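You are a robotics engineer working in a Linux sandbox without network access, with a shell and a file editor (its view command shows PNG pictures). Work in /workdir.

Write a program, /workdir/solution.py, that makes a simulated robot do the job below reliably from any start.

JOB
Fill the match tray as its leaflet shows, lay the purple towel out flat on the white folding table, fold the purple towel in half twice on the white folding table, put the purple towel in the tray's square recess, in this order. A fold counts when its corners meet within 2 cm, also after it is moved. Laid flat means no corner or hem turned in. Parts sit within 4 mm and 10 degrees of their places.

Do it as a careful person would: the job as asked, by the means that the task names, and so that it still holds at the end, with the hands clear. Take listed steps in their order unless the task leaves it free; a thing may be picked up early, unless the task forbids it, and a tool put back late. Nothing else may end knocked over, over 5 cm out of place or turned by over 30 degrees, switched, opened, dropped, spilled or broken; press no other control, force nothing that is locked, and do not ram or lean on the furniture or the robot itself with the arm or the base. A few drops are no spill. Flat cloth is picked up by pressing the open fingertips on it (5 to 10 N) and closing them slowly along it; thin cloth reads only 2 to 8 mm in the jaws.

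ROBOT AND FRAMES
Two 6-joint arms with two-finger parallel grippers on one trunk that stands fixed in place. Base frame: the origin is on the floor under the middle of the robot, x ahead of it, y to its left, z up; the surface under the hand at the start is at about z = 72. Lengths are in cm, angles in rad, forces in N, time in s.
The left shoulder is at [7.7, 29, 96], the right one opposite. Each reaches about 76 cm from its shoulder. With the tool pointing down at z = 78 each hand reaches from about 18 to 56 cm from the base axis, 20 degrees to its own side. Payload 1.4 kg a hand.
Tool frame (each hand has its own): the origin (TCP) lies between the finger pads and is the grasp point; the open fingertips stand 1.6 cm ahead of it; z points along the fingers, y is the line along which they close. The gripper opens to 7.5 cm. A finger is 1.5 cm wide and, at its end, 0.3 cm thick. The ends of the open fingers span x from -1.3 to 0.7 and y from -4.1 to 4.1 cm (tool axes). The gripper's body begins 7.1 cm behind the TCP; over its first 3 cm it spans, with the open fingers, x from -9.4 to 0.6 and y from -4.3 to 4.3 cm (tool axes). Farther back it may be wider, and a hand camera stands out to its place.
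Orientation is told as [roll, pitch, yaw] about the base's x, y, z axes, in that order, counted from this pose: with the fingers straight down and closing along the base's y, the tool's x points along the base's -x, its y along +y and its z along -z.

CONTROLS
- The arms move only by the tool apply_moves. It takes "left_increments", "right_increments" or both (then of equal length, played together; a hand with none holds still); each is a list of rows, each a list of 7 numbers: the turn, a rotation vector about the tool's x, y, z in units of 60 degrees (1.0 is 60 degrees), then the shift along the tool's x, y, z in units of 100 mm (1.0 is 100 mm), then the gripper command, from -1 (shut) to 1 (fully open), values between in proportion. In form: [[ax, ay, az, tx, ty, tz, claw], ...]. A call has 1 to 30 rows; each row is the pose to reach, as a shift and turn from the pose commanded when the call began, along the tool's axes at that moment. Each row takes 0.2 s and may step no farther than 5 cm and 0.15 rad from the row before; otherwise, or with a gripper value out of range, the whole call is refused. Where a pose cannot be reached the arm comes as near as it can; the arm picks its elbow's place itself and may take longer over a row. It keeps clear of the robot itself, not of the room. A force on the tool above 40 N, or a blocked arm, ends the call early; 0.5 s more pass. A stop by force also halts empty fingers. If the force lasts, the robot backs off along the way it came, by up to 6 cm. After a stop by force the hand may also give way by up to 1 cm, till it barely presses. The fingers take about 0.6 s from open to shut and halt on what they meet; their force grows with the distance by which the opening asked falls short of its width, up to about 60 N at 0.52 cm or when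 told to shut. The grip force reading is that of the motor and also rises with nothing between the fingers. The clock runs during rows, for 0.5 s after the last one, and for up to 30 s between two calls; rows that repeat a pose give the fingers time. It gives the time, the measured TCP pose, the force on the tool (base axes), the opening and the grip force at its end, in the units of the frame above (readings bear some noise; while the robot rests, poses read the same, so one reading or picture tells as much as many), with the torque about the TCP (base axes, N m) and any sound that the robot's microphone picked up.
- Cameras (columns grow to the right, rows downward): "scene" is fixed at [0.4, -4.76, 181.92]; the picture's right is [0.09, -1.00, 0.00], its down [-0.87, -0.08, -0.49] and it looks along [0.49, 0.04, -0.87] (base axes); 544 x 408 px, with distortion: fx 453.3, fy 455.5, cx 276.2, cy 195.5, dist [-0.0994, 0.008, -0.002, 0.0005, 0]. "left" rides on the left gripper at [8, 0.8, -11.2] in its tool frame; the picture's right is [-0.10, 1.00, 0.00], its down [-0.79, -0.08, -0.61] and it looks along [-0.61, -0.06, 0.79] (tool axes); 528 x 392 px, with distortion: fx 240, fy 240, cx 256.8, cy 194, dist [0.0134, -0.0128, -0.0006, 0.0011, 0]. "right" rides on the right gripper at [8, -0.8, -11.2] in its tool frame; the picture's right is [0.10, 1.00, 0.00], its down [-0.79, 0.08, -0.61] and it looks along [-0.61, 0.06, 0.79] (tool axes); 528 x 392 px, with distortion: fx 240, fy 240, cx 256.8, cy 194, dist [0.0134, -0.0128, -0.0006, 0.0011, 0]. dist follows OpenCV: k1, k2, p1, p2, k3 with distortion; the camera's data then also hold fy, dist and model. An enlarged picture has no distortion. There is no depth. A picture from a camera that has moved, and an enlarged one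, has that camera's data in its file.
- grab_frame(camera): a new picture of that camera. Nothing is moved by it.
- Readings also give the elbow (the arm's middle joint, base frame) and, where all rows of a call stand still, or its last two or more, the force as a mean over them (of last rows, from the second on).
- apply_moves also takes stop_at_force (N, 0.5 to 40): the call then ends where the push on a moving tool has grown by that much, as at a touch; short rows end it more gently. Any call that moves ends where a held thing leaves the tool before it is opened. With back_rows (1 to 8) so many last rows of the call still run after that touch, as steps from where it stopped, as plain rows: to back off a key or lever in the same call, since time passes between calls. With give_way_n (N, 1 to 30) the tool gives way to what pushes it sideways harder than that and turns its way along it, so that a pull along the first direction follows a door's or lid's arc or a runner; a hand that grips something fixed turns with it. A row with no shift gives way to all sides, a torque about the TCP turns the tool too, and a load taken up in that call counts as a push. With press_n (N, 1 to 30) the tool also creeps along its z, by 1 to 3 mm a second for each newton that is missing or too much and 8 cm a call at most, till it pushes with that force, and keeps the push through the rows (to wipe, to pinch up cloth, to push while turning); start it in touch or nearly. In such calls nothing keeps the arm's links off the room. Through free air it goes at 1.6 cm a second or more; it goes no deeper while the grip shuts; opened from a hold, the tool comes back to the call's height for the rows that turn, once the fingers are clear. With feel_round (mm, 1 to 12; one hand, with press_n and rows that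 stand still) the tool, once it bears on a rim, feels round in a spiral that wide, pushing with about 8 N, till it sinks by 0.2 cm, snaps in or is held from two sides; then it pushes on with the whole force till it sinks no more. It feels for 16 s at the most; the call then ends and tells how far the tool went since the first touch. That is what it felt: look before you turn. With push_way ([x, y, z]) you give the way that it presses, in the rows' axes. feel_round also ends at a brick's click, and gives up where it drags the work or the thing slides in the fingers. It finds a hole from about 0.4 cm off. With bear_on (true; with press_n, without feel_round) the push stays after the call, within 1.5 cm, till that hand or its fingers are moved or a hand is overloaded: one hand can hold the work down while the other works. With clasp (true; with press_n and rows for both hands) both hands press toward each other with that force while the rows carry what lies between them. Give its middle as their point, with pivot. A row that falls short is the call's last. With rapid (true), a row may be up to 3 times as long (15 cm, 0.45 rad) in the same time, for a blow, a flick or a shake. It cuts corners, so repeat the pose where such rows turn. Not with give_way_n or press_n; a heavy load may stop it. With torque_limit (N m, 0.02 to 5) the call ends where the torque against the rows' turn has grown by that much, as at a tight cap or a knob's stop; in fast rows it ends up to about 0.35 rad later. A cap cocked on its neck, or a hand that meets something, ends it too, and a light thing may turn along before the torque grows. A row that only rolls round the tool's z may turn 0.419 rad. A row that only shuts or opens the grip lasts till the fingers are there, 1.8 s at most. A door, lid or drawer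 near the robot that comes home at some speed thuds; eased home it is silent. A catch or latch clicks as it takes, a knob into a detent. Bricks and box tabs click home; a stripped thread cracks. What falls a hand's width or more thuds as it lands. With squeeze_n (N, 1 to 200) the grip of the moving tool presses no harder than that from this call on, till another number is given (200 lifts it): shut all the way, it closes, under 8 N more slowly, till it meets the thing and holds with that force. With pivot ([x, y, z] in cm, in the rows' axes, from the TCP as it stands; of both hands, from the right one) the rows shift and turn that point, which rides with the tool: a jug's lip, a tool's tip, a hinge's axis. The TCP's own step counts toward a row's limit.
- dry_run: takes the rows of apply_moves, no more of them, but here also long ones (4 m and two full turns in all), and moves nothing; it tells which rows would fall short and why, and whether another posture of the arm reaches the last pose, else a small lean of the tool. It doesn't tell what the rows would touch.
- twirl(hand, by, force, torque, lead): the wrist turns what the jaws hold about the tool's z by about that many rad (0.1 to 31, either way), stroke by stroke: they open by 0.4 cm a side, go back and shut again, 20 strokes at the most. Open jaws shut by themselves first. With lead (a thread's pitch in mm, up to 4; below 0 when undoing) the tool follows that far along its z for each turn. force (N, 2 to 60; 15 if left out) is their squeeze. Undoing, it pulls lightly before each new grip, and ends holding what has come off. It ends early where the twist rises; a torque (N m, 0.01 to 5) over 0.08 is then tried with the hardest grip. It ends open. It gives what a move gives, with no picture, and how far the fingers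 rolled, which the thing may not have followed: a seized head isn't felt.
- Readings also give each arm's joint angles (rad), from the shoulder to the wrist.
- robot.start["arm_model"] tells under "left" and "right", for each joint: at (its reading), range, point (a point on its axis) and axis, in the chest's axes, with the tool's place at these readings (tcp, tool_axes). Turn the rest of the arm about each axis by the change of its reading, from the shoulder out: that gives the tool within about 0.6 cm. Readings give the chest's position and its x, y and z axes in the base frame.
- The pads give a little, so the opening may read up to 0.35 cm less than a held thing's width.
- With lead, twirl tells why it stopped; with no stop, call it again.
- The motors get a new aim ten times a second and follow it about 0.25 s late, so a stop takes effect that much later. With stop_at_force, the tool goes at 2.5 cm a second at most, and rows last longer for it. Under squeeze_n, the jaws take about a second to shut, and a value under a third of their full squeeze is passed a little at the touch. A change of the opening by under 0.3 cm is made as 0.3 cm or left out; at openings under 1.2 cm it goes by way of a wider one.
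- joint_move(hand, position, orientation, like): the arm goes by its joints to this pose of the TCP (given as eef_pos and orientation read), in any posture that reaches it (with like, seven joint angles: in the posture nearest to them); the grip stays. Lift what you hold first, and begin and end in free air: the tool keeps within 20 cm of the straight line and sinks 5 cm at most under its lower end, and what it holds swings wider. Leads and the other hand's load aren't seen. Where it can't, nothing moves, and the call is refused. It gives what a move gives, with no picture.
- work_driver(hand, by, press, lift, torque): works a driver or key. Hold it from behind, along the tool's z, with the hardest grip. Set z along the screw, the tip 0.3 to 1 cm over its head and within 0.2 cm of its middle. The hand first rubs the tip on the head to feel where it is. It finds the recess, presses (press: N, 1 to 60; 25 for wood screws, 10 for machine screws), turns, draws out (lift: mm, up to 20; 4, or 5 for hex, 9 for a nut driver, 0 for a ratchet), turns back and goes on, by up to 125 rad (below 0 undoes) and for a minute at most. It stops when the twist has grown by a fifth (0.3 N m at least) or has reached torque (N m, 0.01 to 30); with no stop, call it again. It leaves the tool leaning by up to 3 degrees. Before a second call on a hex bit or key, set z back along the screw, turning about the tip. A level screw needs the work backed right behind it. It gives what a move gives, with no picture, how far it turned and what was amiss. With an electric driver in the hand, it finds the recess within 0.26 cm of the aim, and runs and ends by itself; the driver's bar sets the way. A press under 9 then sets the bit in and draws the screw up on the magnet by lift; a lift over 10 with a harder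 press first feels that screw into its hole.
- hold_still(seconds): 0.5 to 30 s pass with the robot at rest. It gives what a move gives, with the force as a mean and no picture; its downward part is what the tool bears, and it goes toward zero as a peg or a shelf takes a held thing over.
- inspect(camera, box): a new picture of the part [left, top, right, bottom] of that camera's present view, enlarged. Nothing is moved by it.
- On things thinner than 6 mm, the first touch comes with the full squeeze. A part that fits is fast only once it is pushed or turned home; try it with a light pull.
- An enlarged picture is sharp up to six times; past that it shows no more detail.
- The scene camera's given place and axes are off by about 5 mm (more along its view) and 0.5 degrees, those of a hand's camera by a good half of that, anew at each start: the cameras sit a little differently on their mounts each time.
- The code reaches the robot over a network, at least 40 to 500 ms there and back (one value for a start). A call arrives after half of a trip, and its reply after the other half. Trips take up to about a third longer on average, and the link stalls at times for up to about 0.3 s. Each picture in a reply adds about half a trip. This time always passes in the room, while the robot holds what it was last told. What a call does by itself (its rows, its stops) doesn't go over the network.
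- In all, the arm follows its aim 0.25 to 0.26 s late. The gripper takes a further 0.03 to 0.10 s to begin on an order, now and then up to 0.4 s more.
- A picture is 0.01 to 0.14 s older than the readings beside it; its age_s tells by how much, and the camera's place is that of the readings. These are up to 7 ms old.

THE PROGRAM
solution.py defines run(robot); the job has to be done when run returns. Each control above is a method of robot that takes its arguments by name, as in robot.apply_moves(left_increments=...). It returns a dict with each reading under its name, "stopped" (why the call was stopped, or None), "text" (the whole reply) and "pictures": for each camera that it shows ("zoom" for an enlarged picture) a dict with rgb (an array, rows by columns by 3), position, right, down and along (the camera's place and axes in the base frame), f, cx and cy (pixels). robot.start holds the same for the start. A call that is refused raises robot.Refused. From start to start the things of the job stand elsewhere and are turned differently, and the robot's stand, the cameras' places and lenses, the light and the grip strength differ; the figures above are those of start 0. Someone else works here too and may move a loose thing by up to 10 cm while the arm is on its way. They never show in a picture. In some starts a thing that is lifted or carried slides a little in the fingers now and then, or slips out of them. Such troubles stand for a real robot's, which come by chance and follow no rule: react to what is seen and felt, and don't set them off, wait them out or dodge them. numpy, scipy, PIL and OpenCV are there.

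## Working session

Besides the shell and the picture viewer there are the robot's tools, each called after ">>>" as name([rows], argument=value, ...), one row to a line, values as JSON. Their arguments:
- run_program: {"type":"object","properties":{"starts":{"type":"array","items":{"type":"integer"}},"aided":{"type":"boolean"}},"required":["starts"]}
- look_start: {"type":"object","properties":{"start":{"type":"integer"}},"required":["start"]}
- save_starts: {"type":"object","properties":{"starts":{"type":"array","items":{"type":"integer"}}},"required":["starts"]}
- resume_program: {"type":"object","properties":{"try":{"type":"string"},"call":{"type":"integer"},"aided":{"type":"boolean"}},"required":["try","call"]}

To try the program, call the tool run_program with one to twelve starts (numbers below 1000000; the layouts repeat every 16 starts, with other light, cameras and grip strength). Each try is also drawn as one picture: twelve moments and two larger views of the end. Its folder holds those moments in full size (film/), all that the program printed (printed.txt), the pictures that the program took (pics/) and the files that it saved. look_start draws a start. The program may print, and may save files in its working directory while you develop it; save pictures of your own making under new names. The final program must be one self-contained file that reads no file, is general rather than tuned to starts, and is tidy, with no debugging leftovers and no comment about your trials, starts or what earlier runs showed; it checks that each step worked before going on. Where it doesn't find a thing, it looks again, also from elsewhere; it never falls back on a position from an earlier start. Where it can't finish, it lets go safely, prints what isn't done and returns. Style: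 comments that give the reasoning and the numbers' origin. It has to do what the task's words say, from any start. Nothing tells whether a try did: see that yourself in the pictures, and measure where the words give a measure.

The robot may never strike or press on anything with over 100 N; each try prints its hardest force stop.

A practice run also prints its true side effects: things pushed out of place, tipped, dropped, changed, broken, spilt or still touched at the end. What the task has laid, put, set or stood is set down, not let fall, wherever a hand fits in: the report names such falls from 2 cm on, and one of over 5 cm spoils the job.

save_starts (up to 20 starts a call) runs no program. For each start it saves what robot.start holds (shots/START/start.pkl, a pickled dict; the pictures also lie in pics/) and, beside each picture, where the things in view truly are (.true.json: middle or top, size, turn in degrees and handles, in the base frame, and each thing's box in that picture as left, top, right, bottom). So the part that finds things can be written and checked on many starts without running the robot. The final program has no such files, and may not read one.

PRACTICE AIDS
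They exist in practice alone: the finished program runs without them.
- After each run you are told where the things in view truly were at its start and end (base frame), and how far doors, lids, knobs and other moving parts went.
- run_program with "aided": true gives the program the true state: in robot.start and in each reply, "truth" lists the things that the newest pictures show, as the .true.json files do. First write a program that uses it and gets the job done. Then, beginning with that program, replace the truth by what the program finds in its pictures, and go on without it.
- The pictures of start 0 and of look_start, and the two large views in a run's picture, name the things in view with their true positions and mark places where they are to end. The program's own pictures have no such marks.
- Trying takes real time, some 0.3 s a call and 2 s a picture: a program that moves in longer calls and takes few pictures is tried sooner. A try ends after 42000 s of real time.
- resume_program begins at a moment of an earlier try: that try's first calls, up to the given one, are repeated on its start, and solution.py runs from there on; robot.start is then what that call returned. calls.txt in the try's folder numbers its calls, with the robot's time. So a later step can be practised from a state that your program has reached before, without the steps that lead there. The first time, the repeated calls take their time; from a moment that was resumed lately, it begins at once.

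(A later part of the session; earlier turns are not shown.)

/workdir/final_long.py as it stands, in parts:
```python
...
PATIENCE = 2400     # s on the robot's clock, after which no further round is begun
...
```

>>> run_program(starts=[174,175,192,193,195,196,197,198,199,200,201,202], aided=false)

```text
start 174: the program ran to its end; ended at 644 s after 385 calls; force stops 0; side effects: none; picture: runs/050_start174/film.png
truly, at the start (base frame, cm): red match ball middle [25.8, -6.2, 75.8], turned -91.0 degrees; yellow match ball middle [31.8, 10.3, 75.1], turned 172.0 degrees; white match ball middle [41.8, -6.6, 75.8], turned -91.0 degrees; blue match chalk middle [36.6, 1.8, 73.3], turned 53.0 degrees; green match chalk middle [28.7, -13.5, 73.3], turned -35.0 degrees; sand shot timer middle [51.8, -15.1, 74.5], turned 147.0 degrees; capped tip pick middle [41.8, 6.4, 74.1], turned -138.0 degrees; round tip shaper middle [22.9, -15.4, 73.5], turned -80.0 degrees; purple towel middle [59.9, -3.4, 73.9], its own corners [[53.7, -4.0, 72.3], [58.5, -11.6, 72.3], [62.0, -11.4, 72.9], [65.7, 10.0, 72.8]], 39% lying open; white folding table top [54.0, 30.0, 72.0], turned -90.0 degrees; tray's square recess top [33.0, -29.9, 72.4], turned -90.0 degrees; black ball rest middle [33.8, -6.4, 72.6], turned -91.0 degrees; wooden match tray middle [39.5, -29.9, 72.9], turned -90.0 degrees; match tray leaflet middle [78.1, -17.4, 85.3], turned -92.0 degrees
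truly, at the end (base frame, cm): red match ball middle [46.3, -29.9, 75.9], turned 146.0 degrees; yellow match ball middle [46.3, -36.9, 75.9], turned 51.0 degrees; white match ball middle [46.3, -22.9, 75.9], turned -106.0 degrees; blue match chalk middle [53.2, -21.3, 73.7], turned 0.0 degrees; green match chalk middle [53.3, -25.9, 73.7], turned -1.0 degrees; sand shot timer middle [53.3, -30.1, 74.9], turned 89.0 degrees; capped tip pick middle [53.3, -34.1, 74.5], turned 116.0 degrees; round tip shaper middle [53.2, -38.1, 73.9], turned 114.0 degrees; purple towel middle [32.5, -29.3, 73.7], its own corners [[26.4, -24.5, 74.7], [26.1, -23.0, 73.8], [25.8, -23.6, 73.2], [25.7, -24.5, 72.8]], 26% lying open; white folding table top [54.0, 30.0, 72.0], turned -90.0 degrees; tray's square recess top [33.0, -29.9, 72.4], turned -90.0 degrees; green t-shirt middle [36.9, 62.0, 75.5], its own corners (two of the hem, then the upper outer ends) [[28.8, 62.5, 72.2], [36.4, 64.3, 72.1], [38.5, 52.2, 72.1], [30.8, 69.3, 72.3]], the middle of its top edge [46.1, 56.7, 72.2], 17% lying open; wooden match tray middle [39.5, -29.9, 72.9], turned -90.0 degrees
After fold 1 the corners lie 1.5 cm apart, and 1.5 cm are expected in the recess.
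After fold 2 the corners lie 1.5 cm apart, and 1.6 cm are expected in the recess.
In the recess the corners lie 1.7 cm apart.
The job is done.

start 175: the program ran to its end; ended at 1027 s after 592 calls; force stops 0; side effects: none; picture: runs/050_start175/film.png
truly, at the start (base frame, cm): red match ball middle [28.2, -12.6, 75.8], turned -92.0 degrees; yellow match ball middle [36.1, -12.9, 75.8], turned -92.0 degrees; white match ball middle [44.1, -13.1, 75.8], turned -92.0 degrees; blue match chalk middle [35.9, -20.1, 73.3], turned 113.0 degrees; green match chalk middle [51.2, 3.0, 73.3], turned -68.0 degrees; sand shot timer middle [59.7, -17.0, 74.5], turned -166.0 degrees; capped tip pick middle [38.8, 10.9, 74.1], turned 68.0 degrees; round tip shaper middle [37.3, -1.6, 73.5], turned -13.0 degrees; purple towel middle [57.7, -6.8, 74.1], its own corners [[52.9, -7.4, 72.4], [56.5, -15.9, 72.5], [62.8, -14.4, 72.3], [62.6, 4.3, 72.8]], 36% lying open; white folding table top [54.0, 25.0, 72.0], turned -90.0 degrees; tray's square recess top [33.0, -34.9, 72.4], turned -90.0 degrees; black ball rest middle [36.1, -12.9, 72.6], turned -92.0 degrees; wooden match tray middle [39.5, -34.9, 72.9], turned -90.0 degrees
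truly, at the end (base frame, cm): red match ball middle [46.3, -34.9, 75.9], turned 163.0 degrees; yellow match ball middle [46.3, -41.9, 75.9], turned 178.0 degrees; white match ball middle [46.3, -27.9, 75.9], turned -121.0 degrees; blue match chalk middle [53.2, -26.4, 73.7], turned 90.0 degrees; green match chalk middle [53.4, -30.8, 73.7], turned 0.0 degrees; sand shot timer middle [53.2, -35.3, 74.9], turned 135.0 degrees; capped tip pick middle [53.3, -39.0, 74.5], turned -50.0 degrees; round tip shaper middle [53.3, -43.2, 73.9], turned -179.0 degrees; purple towel middle [32.7, -34.0, 73.7], its own corners [[25.6, -29.6, 74.7], [26.0, -28.3, 73.6], [26.4, -28.2, 73.2], [25.9, -28.8, 72.7]], 26% lying open; white folding table top [54.0, 25.0, 72.0], turned -90.0 degrees; tray's square recess top [33.0, -34.9, 72.4], turned -90.0 degrees; green t-shirt middle [36.9, 57.0, 75.5], its own corners (two of the hem, then the upper outer ends) [[28.8, 57.5, 72.2], [36.4, 59.3, 72.1], [38.5, 47.2, 72.1], [30.8, 64.3, 72.3]], the middle of its top edge [46.1, 51.7, 72.2], 17% lying open; wooden match tray middle [39.5, -34.9, 72.9], turned -90.0 degrees
After fold 1 the corners lie 1.0 cm apart, and 1.5 cm are expected in the recess.
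After fold 2 the corners lie 0.9 cm apart, and 1.4 cm are expected in the recess.
In the recess the corners lie 1.6 cm apart.
The job is done.

start 192: the program ran to its end; ended at 806 s after 454 calls; force stops 0; side effects: none; picture: runs/050_start192/film.png
truly, at the start (base frame, cm): red match ball middle [26.0, -6.0, 75.8], turned -90.0 degrees; yellow match ball middle [34.0, -6.0, 75.8], turned -90.0 degrees; white match ball middle [45.7, -13.1, 75.1], turned 39.0 degrees; blue match chalk middle [39.4, 4.0, 73.3], turned 36.0 degrees; green match chalk middle [32.9, 8.9, 73.3], turned 24.0 degrees; sand shot timer middle [45.0, 11.8, 74.5], turned -7.0 degrees; capped tip pick middle [35.3, -14.7, 74.1], turned 19.0 degrees; round tip shaper middle [51.2, 8.2, 73.5], turned -161.0 degrees; purple towel middle [57.7, -1.8, 74.1], its own corners [[52.9, -2.4, 72.4], [56.5, -10.9, 72.5], [62.8, -9.4, 72.3], [62.6, 9.3, 72.8]], 36% lying open; white folding table top [54.0, 30.0, 72.0], turned -90.0 degrees; tray's square recess top [33.0, -29.9, 72.4], turned -90.0 degrees; black ball rest middle [34.0, -6.0, 72.6], turned -90.0 degrees; wooden match tray middle [39.5, -29.9, 72.9], turned -90.0 degrees
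truly, at the end (base frame, cm): red match ball middle [46.3, -29.9, 75.9], turned 57.0 degrees; yellow match ball middle [46.3, -36.9, 75.9], turned 166.0 degrees; white match ball middle [46.3, -22.9, 75.9], turned 27.0 degrees; blue match chalk middle [53.2, -21.3, 73.7], turned 90.0 degrees; green match chalk middle [53.3, -25.8, 73.7], turned 90.0 degrees; sand shot timer middle [53.2, -30.0, 74.9], turned -6.0 degrees; capped tip pick middle [53.3, -34.1, 74.5], turned -71.0 degrees; round tip shaper middle [53.4, -38.1, 73.9], turned -115.0 degrees; purple towel middle [32.1, -28.8, 73.7], its own corners [[26.0, -23.0, 74.8], [26.7, -21.5, 73.5], [27.4, -21.9, 73.2], [26.5, -22.3, 72.8]], 27% lying open; white folding table top [54.0, 30.0, 72.0], turned -90.0 degrees; tray's square recess top [33.0, -29.9, 72.4], turned -90.0 degrees; green t-shirt middle [36.9, 62.0, 75.5], its own corners (two of the hem, then the upper outer ends) [[28.8, 62.5, 72.2], [36.4, 64.3, 72.1], [38.5, 52.2, 72.1], [30.8, 69.3, 72.3]], the middle of its top edge [46.1, 56.7, 72.2], 17% lying open; wooden match tray middle [39.5, -29.9, 72.9], turned -90.0 degrees
After fold 1 the corners lie 1.2 cm apart, and 1.3 cm are expected in the recess.
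After fold 2 the corners lie 1.1 cm apart, and 1.2 cm are expected in the recess.
In the recess the corners lie 1.8 cm apart.
The job is done.

start 193: the program ran to its end; ended at 2318 s after 1073 calls; force stops 0; side effects: none; picture: runs/050_start193/film.png
truly, at the start (base frame, cm): red match ball middle [29.0, -11.8, 75.8], turned -89.0 degrees; yellow match ball middle [37.0, -11.7, 75.8], turned -89.0 degrees; white match ball middle [42.1, 8.8, 75.1], turned -98.0 degrees; blue match chalk middle [28.1, 1.2, 73.3], turned -21.0 degrees; green match chalk middle [31.2, -20.7, 73.3], turned -73.0 degrees; sand shot timer middle [22.7, -18.2, 74.5], turned 144.0 degrees; capped tip pick middle [49.0, -20.1, 74.1], turned -7.0 degrees; round tip shaper middle [39.4, -1.2, 73.5], turned -28.0 degrees; purple towel middle [57.8, -1.1, 73.9], its own corners [[51.2, -2.5, 72.5], [53.2, -11.8, 72.3], [59.5, -9.4, 73.4], [64.9, 8.4, 72.6]], 35% lying open; white folding table top [54.0, 25.0, 72.0], turned -90.0 degrees; tray's square recess top [33.0, -34.9, 72.4], turned -90.0 degrees; black ball rest middle [37.0, -11.7, 72.6], turned -89.0 degrees; wooden match tray middle [39.5, -34.9, 72.9], turned -90.0 degrees
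truly, at the end (base frame, cm): red match ball middle [46.3, -34.9, 75.9], turned 166.0 degrees; yellow match ball middle [46.3, -41.9, 75.9], turned -179.0 degrees; white match ball middle [46.3, -27.9, 75.9], turned -142.0 degrees; blue match chalk middle [53.2, -26.4, 73.7], turned -91.0 degrees; green match chalk middle [53.2, -30.9, 73.7], turned 0.0 degrees; sand shot timer middle [53.2, -35.0, 74.9], turned 10.0 degrees; capped tip pick middle [53.4, -38.9, 74.5], turned -113.0 degrees; round tip shaper middle [53.4, -43.1, 73.9], turned 168.0 degrees; purple towel middle [32.6, -33.5, 73.7], its own corners [[26.5, -28.4, 74.5], [26.5, -26.7, 73.7], [26.2, -27.5, 73.2], [26.1, -28.1, 72.7]], 27% lying open; white folding table top [54.0, 25.0, 72.0], turned -90.0 degrees; tray's square recess top [33.0, -34.9, 72.4], turned -90.0 degrees; green t-shirt middle [36.9, 57.0, 75.5], its own corners (two of the hem, then the upper outer ends) [[28.8, 57.5, 72.2], [36.4, 59.3, 72.1], [38.5, 47.2, 72.1], [30.8, 64.3, 72.3]], the middle of its top edge [46.1, 51.7, 72.2], 17% lying open; wooden match tray middle [39.5, -34.9, 72.9], turned -90.0 degrees
After fold 1 the corners lie 0.6 cm apart, and 1.6 cm are expected in the recess.
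After fold 2 the corners lie 1.3 cm apart, and 1.7 cm are expected in the recess.
In the recess the corners lie 2.1 cm apart.
After fold 1 the corners lie 1.1 cm apart, and 1.5 cm are expected in the recess.
After fold 2 the corners lie 1.5 cm apart, and 1.9 cm are expected in the recess.
In the recess the corners lie 2.1 cm apart.
After fold 1 the corners lie 1.1 cm apart, and 1.3 cm are expected in the recess.
After fold 2 the corners lie 1.3 cm apart, and 1.9 cm are expected in the recess.
In the recess the corners lie 2.0 cm apart.
After fold 1 the corners lie 1.8 cm apart, and 3.1 cm are expected in the recess.
After fold 1 the corners lie 1.5 cm apart, and 1.4 cm are expected in the recess.
After fold 2 the corners lie 1.8 cm apart, and 1.9 cm are expected in the recess.
In the recess the corners lie 1.7 cm apart.
The job is done.

start 195: the program ran to its end; ended at 1109 s after 585 calls; force stops 0; side effects: none; picture: runs/050_start195/film.png
truly, at the start (base frame, cm): red match ball middle [21.0, 4.0, 75.8], turned -90.0 degrees; yellow match ball middle [29.0, 4.0, 75.8], turned -90.0 degrees; white match ball middle [26.0, 20.7, 75.1], turned 10.0 degrees; blue match chalk middle [17.5, -4.0, 73.3], turned -117.0 degrees; green match chalk middle [56.3, -2.7, 73.3], turned -47.0 degrees; sand shot timer middle [56.0, 22.7, 74.5], turned -58.0 degrees; capped tip pick middle [22.6, -2.6, 74.1], turned 118.0 degrees; round tip shaper middle [36.6, 11.9, 73.5], turned 70.0 degrees; purple towel middle [54.8, 10.0, 73.9], its own corners [[48.2, 9.1, 72.3], [53.5, 2.0, 72.4], [57.9, 1.8, 72.6], [60.2, 23.8, 72.8]], 39% lying open; white folding table top [49.0, 40.0, 72.0], turned -90.0 degrees; tray's square recess top [28.0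, -19.9, 72.4], turned -90.0 degrees; black ball rest middle [29.0, 4.0, 72.6], turned -90.0 degrees; wooden match tray middle [34.5, -19.9, 72.9], turned -90.0 degrees
truly, at the end (base frame, cm): red match ball middle [41.3, -19.9, 75.9], turned -15.0 degrees; yellow match ball middle [41.3, -26.9, 75.9], turned 153.0 degrees; white match ball middle [41.3, -12.9, 75.9], turned -35.0 degrees; blue match chalk middle [48.2, -11.5, 73.7], turned -90.0 degrees; green match chalk middle [48.4, -15.7, 73.7], turned 1.0 degrees; sand shot timer middle [48.2, -20.0, 74.9], turned -15.0 degrees; capped tip pick middle [48.2, -24.1, 74.5], turned -33.0 degrees; round tip shaper middle [48.2, -28.2, 73.9], turned -50.0 degrees; purple towel middle [28.3, -19.2, 73.7], its own corners [[22.0, -13.3, 73.2], [21.6, -13.9, 72.7], [21.3, -14.6, 74.5], [21.5, -14.0, 74.1]], 26% lying open; white folding table top [49.0, 40.0, 72.0], turned -90.0 degrees; tray's square recess top [28.0, -19.9, 72.4], turned -90.0 degrees; green t-shirt middle [31.9, 72.0, 75.5], its own corners (two of the hem, then the upper outer ends) [[23.8, 72.5, 72.2], [31.4, 74.3, 72.1], [33.5, 62.2, 72.1], [25.8, 79.3, 72.3]], the middle of its top edge [41.1, 66.7, 72.2], 17% lying open
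After fold 1 the corners lie 1.4 cm apart, and 1.2 cm are expected in the recess.
After fold 2 the corners lie 0.8 cm apart, and 1.2 cm are expected in the recess.
In the recess the corners lie 2.4 cm apart.
After fold 1 the corners lie 0.8 cm apart, and 2.5 cm are expected in the recess.
After fold 1 the corners lie 0.8 cm apart, and 1.5 cm are expected in the recess.
After fold 2 the corners lie 0.7 cm apart, and 1.0 cm are expected in the recess.
In the recess the corners lie 1.6 cm apart.
The job is done.

start 196: the program ran to its end; ended at 907 s after 515 calls; force stops 0; side effects: none; picture: runs/050_start196/film.png
truly, at the start (base frame, cm): red match ball middle [26.0, -6.0, 75.8], turned -90.0 degrees; yellow match ball middle [34.0, -6.0, 75.8], turned -90.0 degrees; white match ball middle [44.7, -11.8, 75.1], turned -9.0 degrees; blue match chalk middle [25.7, 9.4, 73.3], turned -170.0 degrees; green match chalk middle [26.9, 4.0, 73.3], turned 47.0 degrees; sand shot timer middle [36.0, 4.0, 74.5], turned 8.0 degrees; capped tip pick middle [25.6, -13.5, 74.1], turned -20.0 degrees; round tip shaper middle [34.4, -12.9, 73.5], turned -36.0 degrees; purple towel middle [58.7, -4.6, 73.8], its own corners [[51.8, -5.5, 72.4], [57.3, -12.7, 72.4], [62.6, -12.3, 72.3], [63.9, 9.1, 72.7]], 41% lying open; white folding table top [54.0, 30.0, 72.0], turned -90.0 degrees; tray's square recess top [33.0, -29.9, 72.4], turned -90.0 degrees; black ball rest middle [34.0, -6.0, 72.6], turned -90.0 degrees; wooden match tray middle [39.5, -29.9, 72.9], turned -90.0 degrees
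truly, at the end (base frame, cm): red match ball middle [46.3, -29.9, 75.9], turned -150.0 degrees; yellow match ball middle [46.3, -36.9, 75.9], turned 165.0 degrees; white match ball middle [46.3, -22.9, 75.9], turned -24.0 degrees; blue match chalk middle [53.2, -21.5, 73.7], turned 90.0 degrees; green match chalk middle [53.2, -25.9, 73.7], turned 90.0 degrees; sand shot timer middle [53.4, -30.2, 74.9], turned -83.0 degrees; capped tip pick middle [53.3, -34.1, 74.5], turned -156.0 degrees; round tip shaper middle [53.2, -38.2, 73.9], turned -140.0 degrees; purple towel middle [32.6, -28.9, 73.7], its own corners [[27.6, -21.5, 73.8], [27.2, -22.9, 74.7], [26.9, -22.8, 72.7], [27.1, -21.8, 73.3]], 26% lying open; white folding table top [54.0, 30.0, 72.0], turned -90.0 degrees; tray's square recess top [33.0, -29.9, 72.4], turned -90.0 degrees; green t-shirt middle [36.9, 62.0, 75.5], its own corners (two of the hem, then the upper outer ends) [[28.8, 62.5, 72.2], [36.4, 64.3, 72.1], [38.5, 52.2, 72.1], [30.8, 69.3, 72.3]], the middle of its top edge [46.1, 56.7, 72.2], 17% lying open; wooden match tray middle [39.5, -29.9, 72.9], turned -90.0 degrees
After fold 1 the corners lie 2.2 cm apart, and 1.4 cm are expected in the recess.
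After fold 1 the corners lie 1.1 cm apart, and 1.2 cm are expected in the recess.
After fold 2 the corners lie 1.1 cm apart, and 1.6 cm are expected in the recess.
In the recess the corners lie 1.8 cm apart.
The job is done.

start 197: the program ran to its end; ended at 1003 s after 542 calls; force stops 0; side effects: none; picture: runs/050_start197/film.png
truly, at the start (base frame, cm): red match ball middle [21.0, -11.0, 75.8], turned -90.0 degrees; yellow match ball middle [28.7, -18.0, 75.1], turned 3.0 degrees; white match ball middle [43.7, -10.0, 75.1], turned -14.0 degrees; blue match chalk middle [18.2, 7.3, 73.3], turned -127.0 degrees; green match chalk middle [24.4, -0.5, 73.3], turned 61.0 degrees; sand shot timer middle [35.4, -17.7, 74.5], turned -98.0 degrees; capped tip pick middle [30.8, 1.4, 74.1], turned 61.0 degrees; round tip shaper middle [42.4, -18.8, 73.5], turned -80.0 degrees; purple towel middle [53.7, -7.1, 73.9], its own corners [[48.2, -7.6, 72.4], [53.3, -16.6, 72.5], [58.4, -14.7, 72.3], [57.6, 4.3, 72.8]], 36% lying open; white folding table top [49.0, 25.0, 72.0], turned -90.0 degrees; tray's square recess top [28.0, -34.9, 72.4], turned -90.0 degrees; black ball rest middle [29.0, -11.0, 72.6], turned -90.0 degrees; wooden match tray middle [34.5, -34.9, 72.9], turned -90.0 degrees; match tray leaflet middle [73.8, -26.5, 85.3], turned -91.0 degrees
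truly, at the end (base frame, cm): red match ball middle [41.3, -34.9, 75.9], turned -174.0 degrees; yellow match ball middle [41.3, -41.9, 75.9], turned -102.0 degrees; white match ball middle [41.3, -27.9, 75.9], turned -45.0 degrees; blue match chalk middle [48.3, -26.5, 73.7], turned -90.0 degrees; green match chalk middle [48.3, -30.9, 73.7], turned -90.0 degrees; sand shot timer middle [48.2, -35.2, 74.9], turned -174.0 degrees; capped tip pick middle [48.2, -39.1, 74.5], turned -44.0 degrees; round tip shaper middle [48.2, -43.3, 73.9], turned -154.0 degrees; purple towel middle [28.7, -34.4, 73.7], its own corners [[21.8, -28.7, 73.2], [21.9, -29.6, 72.7], [21.9, -30.2, 74.5], [22.1, -28.4, 74.2]], 26% lying open; white folding table top [49.0, 25.0, 72.0], turned -90.0 degrees; tray's square recess top [28.0, -34.9, 72.4], turned -90.0 degrees; green t-shirt middle [31.9, 57.0, 75.5], its own corners (two of the hem, then the upper outer ends) [[23.8, 57.5, 72.2], [31.4, 59.3, 72.1], [33.5, 47.2, 72.1], [25.8, 64.3, 72.3]], the middle of its top edge [41.1, 51.7, 72.2], 17% lying open; wooden match tray middle [34.5, -34.9, 72.9], turned -90.0 degrees; folded green t-shirt middle [32.3, 86.5, 75.1], turned -89.0 degrees; folded green t-shirt middle [33.2, 85.8, 73.0], turned -91.0 degrees
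After fold 1 the corners lie 0.9 cm apart, and 1.4 cm are expected in the recess.
After fold 2 the corners lie 1.4 cm apart, and 1.7 cm are expected in the recess.
In the recess the corners lie 2.4 cm apart.
After fold 1 the corners lie 1.2 cm apart, and 2.7 cm are expected in the recess.
After fold 1 the corners lie 1.1 cm apart, and 1.4 cm are expected in the recess.
After fold 2 the corners lie 1.1 cm apart, and 1.3 cm are expected in the recess.
In the recess the corners lie 1.8 cm apart.
The job is done.

start 198: the program ran to its end; ended at 617 s after 353 calls; force stops 0; side effects: none; picture: runs/050_start198/film.png
truly, at the start (base frame, cm): red match ball middle [27.9, 10.9, 75.1], turned -159.0 degrees; yellow match ball middle [34.0, -6.0, 75.8], turned -90.0 degrees; white match ball middle [42.0, -6.0, 75.8], turned -90.0 degrees; blue match chalk middle [25.2, -12.6, 73.3], turned 175.0 degrees; green match chalk middle [47.4, -14.2, 73.3], turned 49.0 degrees; sand shot timer middle [37.2, 1.3, 74.5], turned -72.0 degrees; capped tip pick middle [42.0, -13.1, 74.1], turned -145.0 degrees; round tip shaper middle [35.7, 10.6, 73.5], turned -54.0 degrees; purple towel middle [59.9, -3.0, 73.9], its own corners [[53.3, -4.0, 72.3], [58.6, -11.1, 72.3], [62.7, -11.3, 72.7], [65.3, 10.8, 72.8]], 39% lying open; white folding table top [54.0, 30.0, 72.0], turned -90.0 degrees; tray's square recess top [33.0, -29.9, 72.4], turned -90.0 degrees; black ball rest middle [34.0, -6.0, 72.6], turned -90.0 degrees; wooden match tray middle [39.5, -29.9, 72.9], turned -90.0 degrees
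truly, at the end (base frame, cm): red match ball middle [46.3, -29.9, 75.9], turned 79.0 degrees; yellow match ball middle [46.3, -36.9, 75.9], turned 165.0 degrees; white match ball middle [46.3, -22.9, 75.9], turned -105.0 degrees; blue match chalk middle [53.2, -21.5, 73.7], turned 90.0 degrees; green match chalk middle [53.3, -25.8, 73.7], turned 91.0 degrees; sand shot timer middle [53.4, -30.1, 74.9], turned -73.0 degrees; capped tip pick middle [53.4, -34.0, 74.5], turned 115.0 degrees; round tip shaper middle [53.3, -38.2, 73.9], turned 171.0 degrees; purple towel middle [32.5, -29.2, 73.7], its own corners [[26.0, -24.2, 74.4], [26.1, -22.7, 73.6], [26.5, -23.2, 73.1], [25.8, -24.0, 72.7]], 26% lying open; white folding table top [54.0, 30.0, 72.0], turned -90.0 degrees; tray's square recess top [33.0, -29.9, 72.4], turned -90.0 degrees; green t-shirt middle [36.9, 62.0, 75.5], its own corners (two of the hem, then the upper outer ends) [[28.8, 62.5, 72.2], [36.4, 64.3, 72.1], [38.5, 52.2, 72.1], [30.8, 69.3, 72.3]], the middle of its top edge [46.1, 56.7, 72.2], 17% lying open; wooden match tray middle [39.5, -29.9, 72.9], turned -90.0 degrees
After fold 1 the corners lie 1.0 cm apart, and 1.7 cm are expected in the recess.
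After fold 2 the corners lie 1.2 cm apart, and 1.5 cm are expected in the recess.
In the recess the corners lie 1.5 cm apart.
The job is done.

start 199: the program ran to its end; ended at 1348 s after 700 calls; force stops 0; side effects: none; picture: runs/050_start199/film.png
truly, at the start (base frame, cm): red match ball middle [19.5, -10.2, 75.8], turned -101.0 degrees; yellow match ball middle [27.3, -11.8, 75.8], turned -101.0 degrees; white match ball middle [19.6, 4.1, 75.1], turned 173.0 degrees; blue match chalk middle [41.7, 7.5, 73.3], turned -148.0 degrees; green match chalk middle [33.3, 8.0, 73.3], turned -46.0 degrees; sand shot timer middle [34.0, -0.4, 74.5], turned -110.0 degrees; capped tip pick middle [32.7, -19.8, 74.1], turned -4.0 degrees; round tip shaper middle [43.6, -13.3, 73.5], turned 27.0 degrees; purple towel middle [54.4, -3.6, 73.7], its own corners [[48.4, -4.5, 72.3], [53.3, -12.3, 72.4], [59.7, -11.2, 72.4], [58.3, 10.3, 72.8]], 43% lying open; white folding table top [49.0, 25.0, 72.0], turned -90.0 degrees; tray's square recess top [28.0, -34.9, 72.4], turned -90.0 degrees; black ball rest middle [27.3, -11.8, 72.6], turned -101.0 degrees; wooden match tray middle [34.5, -34.9, 72.9], turned -90.0 degrees; match tray leaflet middle [75.0, -20.9, 85.3], turned -89.0 degrees
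truly, at the end (base frame, cm): red match ball middle [41.3, -34.9, 75.9], turned -144.0 degrees; yellow match ball middle [41.3, -41.9, 75.9], turned 154.0 degrees; white match ball middle [41.3, -27.9, 75.9], turned 175.0 degrees; blue match chalk middle [48.3, -26.4, 73.7], turned -89.0 degrees; green match chalk middle [48.3, -30.9, 73.7], turned 180.0 degrees; sand shot timer middle [48.2, -35.2, 74.9], turned 160.0 degrees; capped tip pick middle [48.2, -39.1, 74.5], turned -79.0 degrees; round tip shaper middle [48.2, -43.2, 73.9], turned -63.0 degrees; purple towel middle [28.7, -34.1, 73.7], its own corners [[21.5, -28.9, 73.2], [21.7, -29.4, 72.7], [21.8, -30.0, 74.6], [22.1, -28.1, 73.9]], 27% lying open; white folding table top [49.0, 25.0, 72.0], turned -90.0 degrees; tray's square recess top [28.0, -34.9, 72.4], turned -90.0 degrees; green t-shirt middle [31.9, 57.0, 75.5], its own corners (two of the hem, then the upper outer ends) [[23.8, 57.5, 72.2], [31.4, 59.3, 72.1], [33.5, 47.2, 72.1], [25.8, 64.3, 72.3]], the middle of its top edge [41.1, 51.7, 72.2], 17% lying open; wooden match tray middle [34.5, -34.9, 72.9], turned -90.0 degrees
After fold 1 the corners lie 0.6 cm apart, and 1.7 cm are expected in the recess.
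After fold 2 the corners lie 1.7 cm apart, and 2.2 cm are expected in the recess.
After fold 1 the corners lie 0.1 cm apart, and 2.0 cm are expected in the recess.
After fold 1 the corners lie 1.6 cm apart, and 1.7 cm are expected in the recess.
After fold 2 the corners lie 1.2 cm apart, and 1.8 cm are expected in the recess.
In the recess the corners lie 2.2 cm apart.
After fold 1 the corners lie 0.6 cm apart, and 1.9 cm are expected in the recess.
After fold 1 the corners lie 1.1 cm apart, and 2.1 cm are expected in the recess.
After fold 1 the corners lie 1.2 cm apart, and 1.9 cm are expected in the recess.
After fold 2 the corners lie 1.7 cm apart, and 2.3 cm are expected in the recess.
After fold 1 the corners lie 0.7 cm apart, and 2.3 cm are expected in the recess.
After fold 1 the corners lie 1.1 cm apart, and 1.3 cm are expected in the recess.
After fold 2 the corners lie 1.1 cm apart, and 1.6 cm are expected in the recess.
In the recess the corners lie 1.9 cm apart.
The job is done.

start 200: the program ran to its end; ended at 850 s after 438 calls; force stops 0; side effects: none; picture: runs/050_start200/film.png
truly, at the start (base frame, cm): red match ball middle [21.0, -11.0, 75.8], turned -90.0 degrees; yellow match ball middle [35.6, -18.1, 75.1], turned 35.0 degrees; white match ball middle [46.0, 11.0, 75.1], turned 67.0 degrees; blue match chalk middle [52.7, -17.9, 73.3], turned -174.0 degrees; green match chalk middle [25.4, 9.2, 73.3], turned 116.0 degrees; sand shot timer middle [45.8, -19.7, 74.5], turned -12.0 degrees; capped tip pick middle [25.2, -18.6, 74.1], turned -94.0 degrees; round tip shaper middle [36.6, 6.8, 73.5], turned -158.0 degrees; purple towel middle [52.7, -6.8, 74.1], its own corners [[47.9, -7.4, 72.4], [51.5,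 -15.9, 72.5], [57.8, -14.4, 72.3], [57.6, 4.3, 72.8]], 36% lying open; white folding table top [49.0, 25.0, 72.0], turned -90.0 degrees; tray's square recess top [28.0, -34.9, 72.4], turned -90.0 degrees; black ball rest middle [29.0, -11.0, 72.6], turned -90.0 degrees; wooden match tray middle [34.5, -34.9, 72.9], turned -90.0 degrees; match tray leaflet middle [73.5, -17.5, 85.3], turned -92.0 degrees
truly, at the end (base frame, cm): red match ball middle [41.3, -34.9, 75.9], turned -164.0 degrees; yellow match ball middle [41.3, -41.9, 75.9], turned -41.0 degrees; white match ball middle [41.3, -27.9, 75.9], turned 21.0 degrees; blue match chalk middle [48.4, -26.3, 73.7], turned -90.0 degrees; green match chalk middle [48.3, -30.7, 73.7], turned 90.0 degrees; sand shot timer middle [48.4, -35.2, 74.9], turned -88.0 degrees; capped tip pick middle [48.2, -38.9, 74.5], turned 129.0 degrees; round tip shaper middle [48.2, -43.2, 73.9], turned 101.0 degrees; purple towel middle [29.2, -34.1, 74.0], its own corners [[22.1, -28.9, 73.9], [22.2, -28.9, 73.2], [24.0, -33.3, 73.5], [22.4, -29.1, 72.7]], 25% lying open; white folding table top [49.0, 25.0, 72.0], turned -90.0 degrees; green t-shirt middle [31.9, 57.0, 75.5], its own corners (two of the hem, then the upper outer ends) [[23.8, 57.5, 72.2], [31.4, 59.3, 72.1], [33.5, 47.2, 72.1], [25.8, 64.3, 72.3]], the middle of its top edge [41.1, 51.7, 72.2], 17% lying open; wooden match tray middle [34.5, -34.9, 72.9], turned -90.0 degrees
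After fold 1 the corners lie 0.8 cm apart, and 1.5 cm are expected in the recess.
After fold 2 the corners lie 0.3 cm apart, and 0.9 cm are expected in the recess.
In the recess the corners lie 0.6 cm apart.
The job is done.

start 201: the program ran to its end; ended at 641 s after 355 calls; force stops 0; side effects: none; picture: runs/050_start201/film.png
truly, at the start (base frame, cm): red match ball middle [24.0, -3.4, 75.8], turned -90.0 degrees; yellow match ball middle [32.0, -3.4, 75.8], turned -90.0 degrees; white match ball middle [40.0, -3.3, 75.8], turned -90.0 degrees; blue match chalk middle [26.5, -10.1, 73.3], turned -87.0 degrees; green match chalk middle [36.9, -14.8, 73.3], turned 81.0 degrees; sand shot timer middle [49.4, 9.6, 74.5], turned 91.0 degrees; capped tip pick middle [33.2, 3.6, 74.1], turned -157.0 degrees; round tip shaper middle [59.8, -11.4, 73.5], turned -91.0 degrees; purple towel middle [57.7, -1.8, 74.1], its own corners [[52.9, -2.4, 72.4], [56.5, -10.9, 72.5], [62.8, -9.4, 72.3], [62.6, 9.3, 72.8]], 36% lying open; white folding table top [54.0, 30.0, 72.0], turned -90.0 degrees; tray's square recess top [33.0, -29.9, 72.4], turned -90.0 degrees; black ball rest middle [32.0, -3.4, 72.6], turned -90.0 degrees; wooden match tray middle [39.5, -29.9, 72.9], turned -90.0 degrees
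truly, at the end (base frame, cm): red match ball middle [46.3, -29.9, 75.9], turned 126.0 degrees; yellow match ball middle [46.3, -36.9, 75.9], turned 165.0 degrees; white match ball middle [46.3, -22.9, 75.9], turned -120.0 degrees; blue match chalk middle [53.2, -21.3, 73.7], turned 179.0 degrees; green match chalk middle [53.2, -25.9, 73.7], turned -180.0 degrees; sand shot timer middle [53.2, -30.1, 74.9], turned 0.0 degrees; capped tip pick middle [53.2, -34.0, 74.5], turned -115.0 degrees; round tip shaper middle [53.3, -38.2, 73.9], turned -31.0 degrees; purple towel middle [32.3, -28.9, 73.7], its own corners [[25.7, -24.3, 74.8], [25.7, -22.9, 73.5], [25.4, -23.8, 73.2], [25.3, -24.2, 72.7]], 26% lying open; white folding table top [54.0, 30.0, 72.0], turned -90.0 degrees; tray's square recess top [33.0, -29.9, 72.4], turned -90.0 degrees; green t-shirt middle [36.9, 62.0, 75.5], its own corners (two of the hem, then the upper outer ends) [[28.8, 62.5, 72.2], [36.4, 64.3, 72.1], [38.5, 52.2, 72.1], [30.8, 69.3, 72.3]], the middle of its top edge [46.1, 56.7, 72.2], 17% lying open; wooden match tray middle [39.5, -29.9, 72.9], turned -90.0 degrees
After fold 1 the corners lie 1.0 cm apart, and 1.4 cm are expected in the recess.
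After fold 2 the corners lie 1.4 cm apart, and 1.7 cm are expected in the recess.
In the recess the corners lie 1.5 cm apart.
The job is done.

start 202: the program ran to its end; ended at 2316 s after 1128 calls; force stops 0; side effects: none; picture: runs/050_start202/film.png
truly, at the start (base frame, cm): red match ball middle [24.1, -6.3, 75.8], turned -92.0 degrees; yellow match ball middle [41.2, 13.2, 75.1], turned -19.0 degrees; white match ball middle [37.2, 3.1, 75.1], turned -73.0 degrees; blue match chalk middle [23.8, -16.4, 73.3], turned -79.0 degrees; green match chalk middle [33.2, -16.3, 73.3], turned -79.0 degrees; sand shot timer middle [49.9, -14.5, 74.5], turned -73.0 degrees; capped tip pick middle [28.6, -14.6, 74.1], turned 87.0 degrees; round tip shaper middle [48.2, -7.0, 73.5], turned -84.0 degrees; purple towel middle [58.7, 3.3, 73.8], its own corners [[52.2, 2.7, 72.4], [57.7, -4.5, 72.4], [62.7, -4.2, 72.3], [64.5, 16.2, 72.7]], 39% lying open; white folding table top [54.0, 30.0, 72.0], turned -90.0 degrees; tray's square recess top [33.0, -29.9, 72.4], turned -90.0 degrees; wooden match tray middle [39.5, -29.9, 72.9], turned -90.0 degrees; black ball rest middle [32.1, -6.6, 72.6], turned -92.0 degrees
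truly, at the end (base frame, cm): red match ball middle [46.3, -29.9, 75.9], turned 134.0 degrees; yellow match ball middle [46.3, -36.9, 75.9], turned -121.0 degrees; white match ball middle [46.3, -22.9, 75.9], turned -103.0 degrees; blue match chalk middle [53.2, -21.3, 73.7], turned 180.0 degrees; green match chalk middle [53.3, -25.9, 73.7], turned 90.0 degrees; sand shot timer middle [53.4, -30.1, 74.9], turned -44.0 degrees; capped tip pick middle [53.4, -33.9, 74.5], turned 135.0 degrees; round tip shaper middle [53.3, -38.3, 73.9], turned -26.0 degrees; purple towel middle [31.8, -28.0, 73.7], its own corners [[26.8, -21.0, 73.2], [26.1, -20.9, 74.0], [26.0, -22.4, 75.2], [25.8, -22.7, 72.7]], 26% lying open; white folding table top [54.0, 30.0, 72.0], turned -90.0 degrees; tray's square recess top [33.0, -29.9, 72.4], turned -90.0 degrees; green t-shirt middle [36.9, 62.0, 75.5], its own corners (two of the hem, then the upper outer ends) [[28.8, 62.5, 72.2], [36.4, 64.3, 72.1], [38.5, 52.2, 72.1], [30.8, 69.3, 72.3]], the middle of its top edge [46.1, 56.7, 72.2], 17% lying open; wooden match tray middle [39.5, -29.9, 72.9], turned -90.0 degrees
After fold 1 the corners lie 0.7 cm apart, and 1.6 cm are expected in the recess.
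After fold 2 the corners lie 1.4 cm apart, and 1.9 cm are expected in the recess.
In the recess the corners lie 2.5 cm apart.
After fold 1 the corners lie 1.9 cm apart, and 3.2 cm are expected in the recess.
After fold 1 the corners lie 0.8 cm apart, and 1.8 cm are expected in the recess.
After fold 2 the corners lie 1.4 cm apart, and 2.1 cm are expected in the recess.
In the recess the corners lie 2.4 cm apart.
After fold 1 the corners lie 0.8 cm apart, and 1.5 cm are expected in the recess.
After fold 2 the corners lie 1.1 cm apart, and 1.9 cm are expected in the recess.
In the recess the corners lie 2.1 cm apart.
After fold 1 the corners lie 0.6 cm apart, and 2.3 cm are expected in the recess.
After fold 1 the corners lie 1.0 cm apart, and 1.6 cm are expected in the recess.
After fold 2 the corners lie 1.6 cm apart, and 2.1 cm are expected in the recess.
In the recess the corners lie 2.5 cm apart.
After fold 1 the corners lie 3.0 cm apart, and 2.2 cm are expected in the recess.
After fold 1 the corners lie 1.5 cm apart, and 1.8 cm are expected in the recess.
After fold 2 the corners lie 1.3 cm apart, and 1.8 cm are expected in the recess.
In the recess the corners lie 1.8 cm apart.
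The job is done.
```

```bash
cd /workdir
ls runs/050_start200/pics | tail -42 | tr '\n' ' '; cat src/60_outline.py
```

```text
403_zoom.json 403_zoom.png 404_zoom.json 404_zoom.png 413_zoom.json 413_zoom.png 414_zoom.json 414_zoom.png 424_scene.json 424_scene.png 425_zoom.json 425_zoom.png 429_zoom.json 429_zoom.png 431_zoom.json 431_zoom.png 436_zoom.json 436_zoom.png 441_zoom.json 441_zoom.png 443_zoom.json 443_zoom.png 445_zoom.json 445_zoom.png 454_zoom.json 454_zoom.png 461_scene.json 461_scene.png 462_zoom.json 462_zoom.png 465_zoom.json 465_zoom.png 469_right.json 469_right.png 471_zoom.json 471_zoom.png 482_zoom.json 482_zoom.png 484_zoom.json 484_zoom.png 486_zoom.json 486_zoom.png 

# ---------------------------------------------------------------------------------------------- seeing the towel

TOWEL, LAYER = 25.8, 0.55   # the towel's side and thickness, measured in pictures


def cross(a, b):
    return a[..., 0] * b[..., 1] - a[..., 1] * b[..., 0]


def line_through(points):
    """The best line through points in the plane: its middle, its way from first to last, and their scatter about it."""
    middle = points.mean(0)
    _, spread, axes = np.linalg.svd(points - middle, full_matrices=False)
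    return middle, axes[0] * np.sign(axes[0] @ (points[-1] - points[0])), spread[1] / math.sqrt(len(points))


def square_about(middle, half, yaw=0.0, count=2):
    """A grid of count by count points that fills a level square."""
    shares = np.linspace(-half, half, count)
    return middle + np.array([(x, y, 0) for x in shares for y in shares]) @ rot([0, 0, yaw]).T


def towel_middle(view):
    """The middle of the largest purple patch in a picture, as a list of one point or of none."""
    chart = Chart((10, -70), (85, 80), 0.5)
    mask = (chart.draw(view, purple(view), TABLE + 1.0) > 0.5).astype(np.uint8)
    blobs = cv2.findContours(mask, cv2.RETR_EXTERNAL, cv2.CHAIN_APPROX_SIMPLE)[0]
    area, middle = max(map(hull_area, blobs), key=lambda blob: blob[0], default=(0, None))
    return [at(chart.places(middle), TABLE)] if area * chart.cell ** 2 > 25 else []


def stack_corners(view, corner, diagonal, layers):
    """The corners of a stack's layers that show from above, the top one first; None if the picture doesn't show them.

    Rays fan out from inside the corner. On each, the first sharp step in brightness is the top layer's rim and the end
    of the purple is the whole stack's.
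    """
    radii, ways = np.arange(0, 9, 0.03), np.array([toward(heading(diagonal) + turn * DEG) for turn in range(-48, 49)])
    fans = [corner + level * LAYER * UP - 5.5 * diagonal + ways[:, None] * radii[:, None]
            for level in (layers + 0.5, layers / 2 - 0.4)]      # the top corner stands a little proud
    if sample(view.hidden, view.project(fans[0][20:-20, :220]), 1).any() or unit(view.c - corner)[2] < math.cos(28 * DEG):
        return None
    brightness = np.log(sample(view.rgb.mean(2), view.project(fans[0])) + 0.03)
    slope = abs(gaussian_filter(brightness, (0.7, 1.3), (0, 1))) / 0.03
    ends = [np.logical_and.accumulate(sample(purple(view), view.project(fan))[:, ::-1] < 0.5, 1)[:, ::-1] for fan in fans]
    # Wrinkles change the brightness by less than 55 percent per cm; the innermost 1.8 cm tell the grain.
    ends[0] |= (slope > max(0.55, 7 * np.median(slope[:, :60]))) & (radii > 1)
    top, outer = (fan[np.arange(len(fan)), median_filter(end.argmax(1), 3)] * [1, 1, 0] for fan, end in zip(fans, ends))
    # A ray that misses a faint step runs on too far. Unlike a corner, its end has other ends lying behind it.
    offsets = top[:, None] - top
    behind = (offsets @ diagonal < 2.5) & (abs(cross(offsets, diagonal)) < 0.55 * offsets @ diagonal - 0.1)
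    first = top[(top @ diagonal - 0.2 * behind.sum(1)).argmax()] + 0.05 * diagonal      # the step begins just inside the rim
    # A lower corner that juts out by only 1.5 mm bulges the stack's rim by 0.6 mm, three times the pictures' grain.
    chords = outer[8:] - outer[:-8]
    bulge = cross(outer[4:-4] - outer[:-8], chords) / np.linalg.norm(chords, axis=1)
    return np.r_[[first], outer[4:-4][(bulge == maximum_filter1d(bulge, 7)) & (bulge > 0.06)]]


class Outline:
    """The towel's footprint around middle: points 1 mm apart, counter-clockwise, and which of them are in plain sight."""

    def __init__(self, views, middle, half, layers=1):
        chart, self.ground, self.layers = Chart(middle - half, middle + half, 0.07), middle[2], layers
        cloth = unseen = 1.0
        # A place lies under the cloth if its foot and its top look purple in every picture that shows them.
        # That leaves out the cloth's sides, and much of what a heap hides behind itself.
        levels = self.ground + 0.05, self.ground + layers * LAYER
        for view in views:
            tint, hidden = purple(view), cv2.dilate(view.hidden, np.ones((5, 5), np.uint8)).astype(np.float32)
            blind = np.maximum(*(chart.draw(view, hidden, z, 1.0) for z in levels))
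            cloth = np.minimum(cloth, np.maximum(blind, np.minimum(*(chart.draw(view, tint, z) for z in levels))))
            unseen = np.minimum(unseen, blind)
        unseen[[0, -1]] = unseen[:, [0, -1]] = 1
        mask = ((cloth > 0.5) & (unseen < 0.5)).astype(np.uint8)
        contours = cv2.findContours(mask, cv2.RETR_EXTERNAL, cv2.CHAIN_APPROX_NONE)[0]
        contour = max(contours, key=cv2.contourArea, default=np.zeros((1, 1, 2), np.int32))
        rough = gaussian_filter1d(chart.places(contour[:, 0]), 1.0, axis=0, mode='wrap')
        way = np.r_[0, np.linalg.norm(np.diff(rough, axis=0), axis=1).cumsum()]
        self.points = np.array([np.interp(np.arange(0, way[-1] + 0.05, 0.1), way, k) for k in rough.T]).T
        self.seen = sample(cv2.dilate(unseen, np.ones((5, 5), np.uint8)), chart.pixels(self.points)) == 0
        self.area, self.middle = cv2.contourArea(contour) * chart.cell ** 2, at(self.points.mean(0), self.ground)
        tangents = np.roll(self.points, -3, 0) - np.roll(self.points, 3, 0)
        self.normals = tangents[:, ::-1] * [1, -1] / np.maximum(np.linalg.norm(tangents, axis=1, keepdims=True), 1e-6)

    def rim(self, point, outward):
        """How far beyond a point lies the edge that faces outward; None if none is seen within 2.5 cm."""
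        offsets = self.points - point[:2]
        beyond = offsets @ outward[:2]
        near = self.seen & (abs(cross(offsets, outward)) < 0.6) & (abs(beyond) < 2.5) & (self.normals @ outward[:2] > 0.7)
        return float(np.median(beyond[near])) if near.sum() > 3 else None

    def locate(self, point, sides, aside=0.0):
        """Finds a corner or a place on a hem again near where it is expected, given which ways its edges face; or None.

        With aside, the first edge is measured that far from the corner, and the second may be out of sight.
        """
        for back in 3.0, 1.4:
            steps = []
            for side, distance in zip(sides, (aside or back, back)):
                steps.append(self.rim(point - distance * (sum(sides) - side), side))
                point = point + (steps[-1] or 0.0) * side
        return None if None in steps[:1 if aside else 2] else point

    def box(self):
        """The corners of the smallest rectangle round the outline, counter-clockwise."""
        box = cv2.boxPoints(cv2.minAreaRect(self.points.astype(np.float32))).astype(float)
        return np.c_[box[::1 if cross(box[1] - box[0], box[2] - box[1]) > 0 else -1], np.full(4, self.ground)]

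    def oblong(self):
        """The corners of the straight-sided figure that the towel makes, counter-clockwise; None if it makes none.

        A corner that is turned in by 2 cm each way leaves the figure's corner 1.4 cm outside the cloth.
        """
        if self.area < 80:
            return None
        box, lines = self.box()[:, :2], []
        for a, b in zip(box, np.roll(box, -1, 0)):
            share = (self.points - a) @ (b - a) / norm(b - a) ** 2
            own = self.seen & (abs(share - 0.5) < 0.42) & (cross(self.normals, unit(b - a)) > 0.7)
            if own.sum() < 3 * norm(b - a):
                return None
            lines.append(line_through(self.points[own]))
        corners = np.array([a + u * cross(b - a, v) / cross(u, v)
                            for (a, u, _), (b, v, _) in zip(lines, lines[1:] + lines[:1])])
        missing, wavy = cdist(self.points, corners).min(0).max(), max(line[2] for line in lines)
        # In a stack each layer has its own corners, which makes the figure less neat.
        neat = missing < 0.95 + 0.2 * self.layers and wavy < 0.33 + 0.07 * self.layers
        return np.c_[corners, np.full(4, self.ground)] if neat else None

    def tips(self):
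        """Where the outline comes to a point, as {index: (likeness to one of the towel's corners, place, sides)}.

        Folds make such points too, but theirs are rounded, or are not square.
        """
        points, count, found = self.points, len(self.points), {}
        before, after = (np.roll(points, k, 0) - points for k in (9, -9))
        angle = np.arctan2(cross(after, before), (after * before).sum(1)) % (2 * math.pi)
        for i in np.flatnonzero((angle == minimum_filter1d(angle, 25, mode='wrap')) & (angle < 150 * DEG)):
            legs = [(i + sign * np.arange(3, 17)) % count for sign in (1, -1)]
            if self.seen[np.r_[i, legs[0][:8], legs[1][:8]]].all():
                (a, u, bent_a), (b, v, bent_b) = (line_through(points[leg]) for leg in legs)
                blunt = norm(a + u * cross(b - a, v) / max(cross(u, v), 0.2) - points[i])
                askew = math.asin(np.clip(u @ v, -1, 1))
                likeness = math.exp(-(askew / (18 * DEG)) ** 2 - (blunt / 0.25) ** 2 - ((bent_a + bent_b) / 0.06) ** 2)
                found[i] = likeness, at(points[i], self.ground), [toward(heading(-u - v) + k * math.pi / 4) for k in (1, -1)]
        return found

    def hem(self, start, sense):
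        """For how many points the outline runs straight from one of them, forward (sense 1) or backward (-1)."""
        run = self.points[(start + sense * np.arange(round(10 * TOWEL) + 15)) % len(self.points)] - self.points[start]
        # A hem that lies flat bows by 3 percent at most.
        return next((n - 5 for n in range(30, len(run), 5)
                     if abs(cross(run[:n], unit(run[n]))).max() > 0.3 + 0.002 * n), len(run))
```

```bash
cd /workdir && python3 - <<'EOF'
import cv2,numpy as np
ims=[]
for n in ('429_zoom','431_zoom','436_zoom','445_zoom','454_zoom','465_zoom','471_zoom','482_zoom','484_zoom'):
    im=cv2.resize(cv2.imread(f'runs/050_start200/pics/{n}.png'),(480,360));cv2.putText(im,n,(4,22),0,.8,(0,255,255),2);ims.append(im)
cv2.imwrite('tmp/a.png',np.vstack([np.hstack(ims[i:i+3]) for i in (0,3,6)]))
EOF
```

```text
(no output)
```

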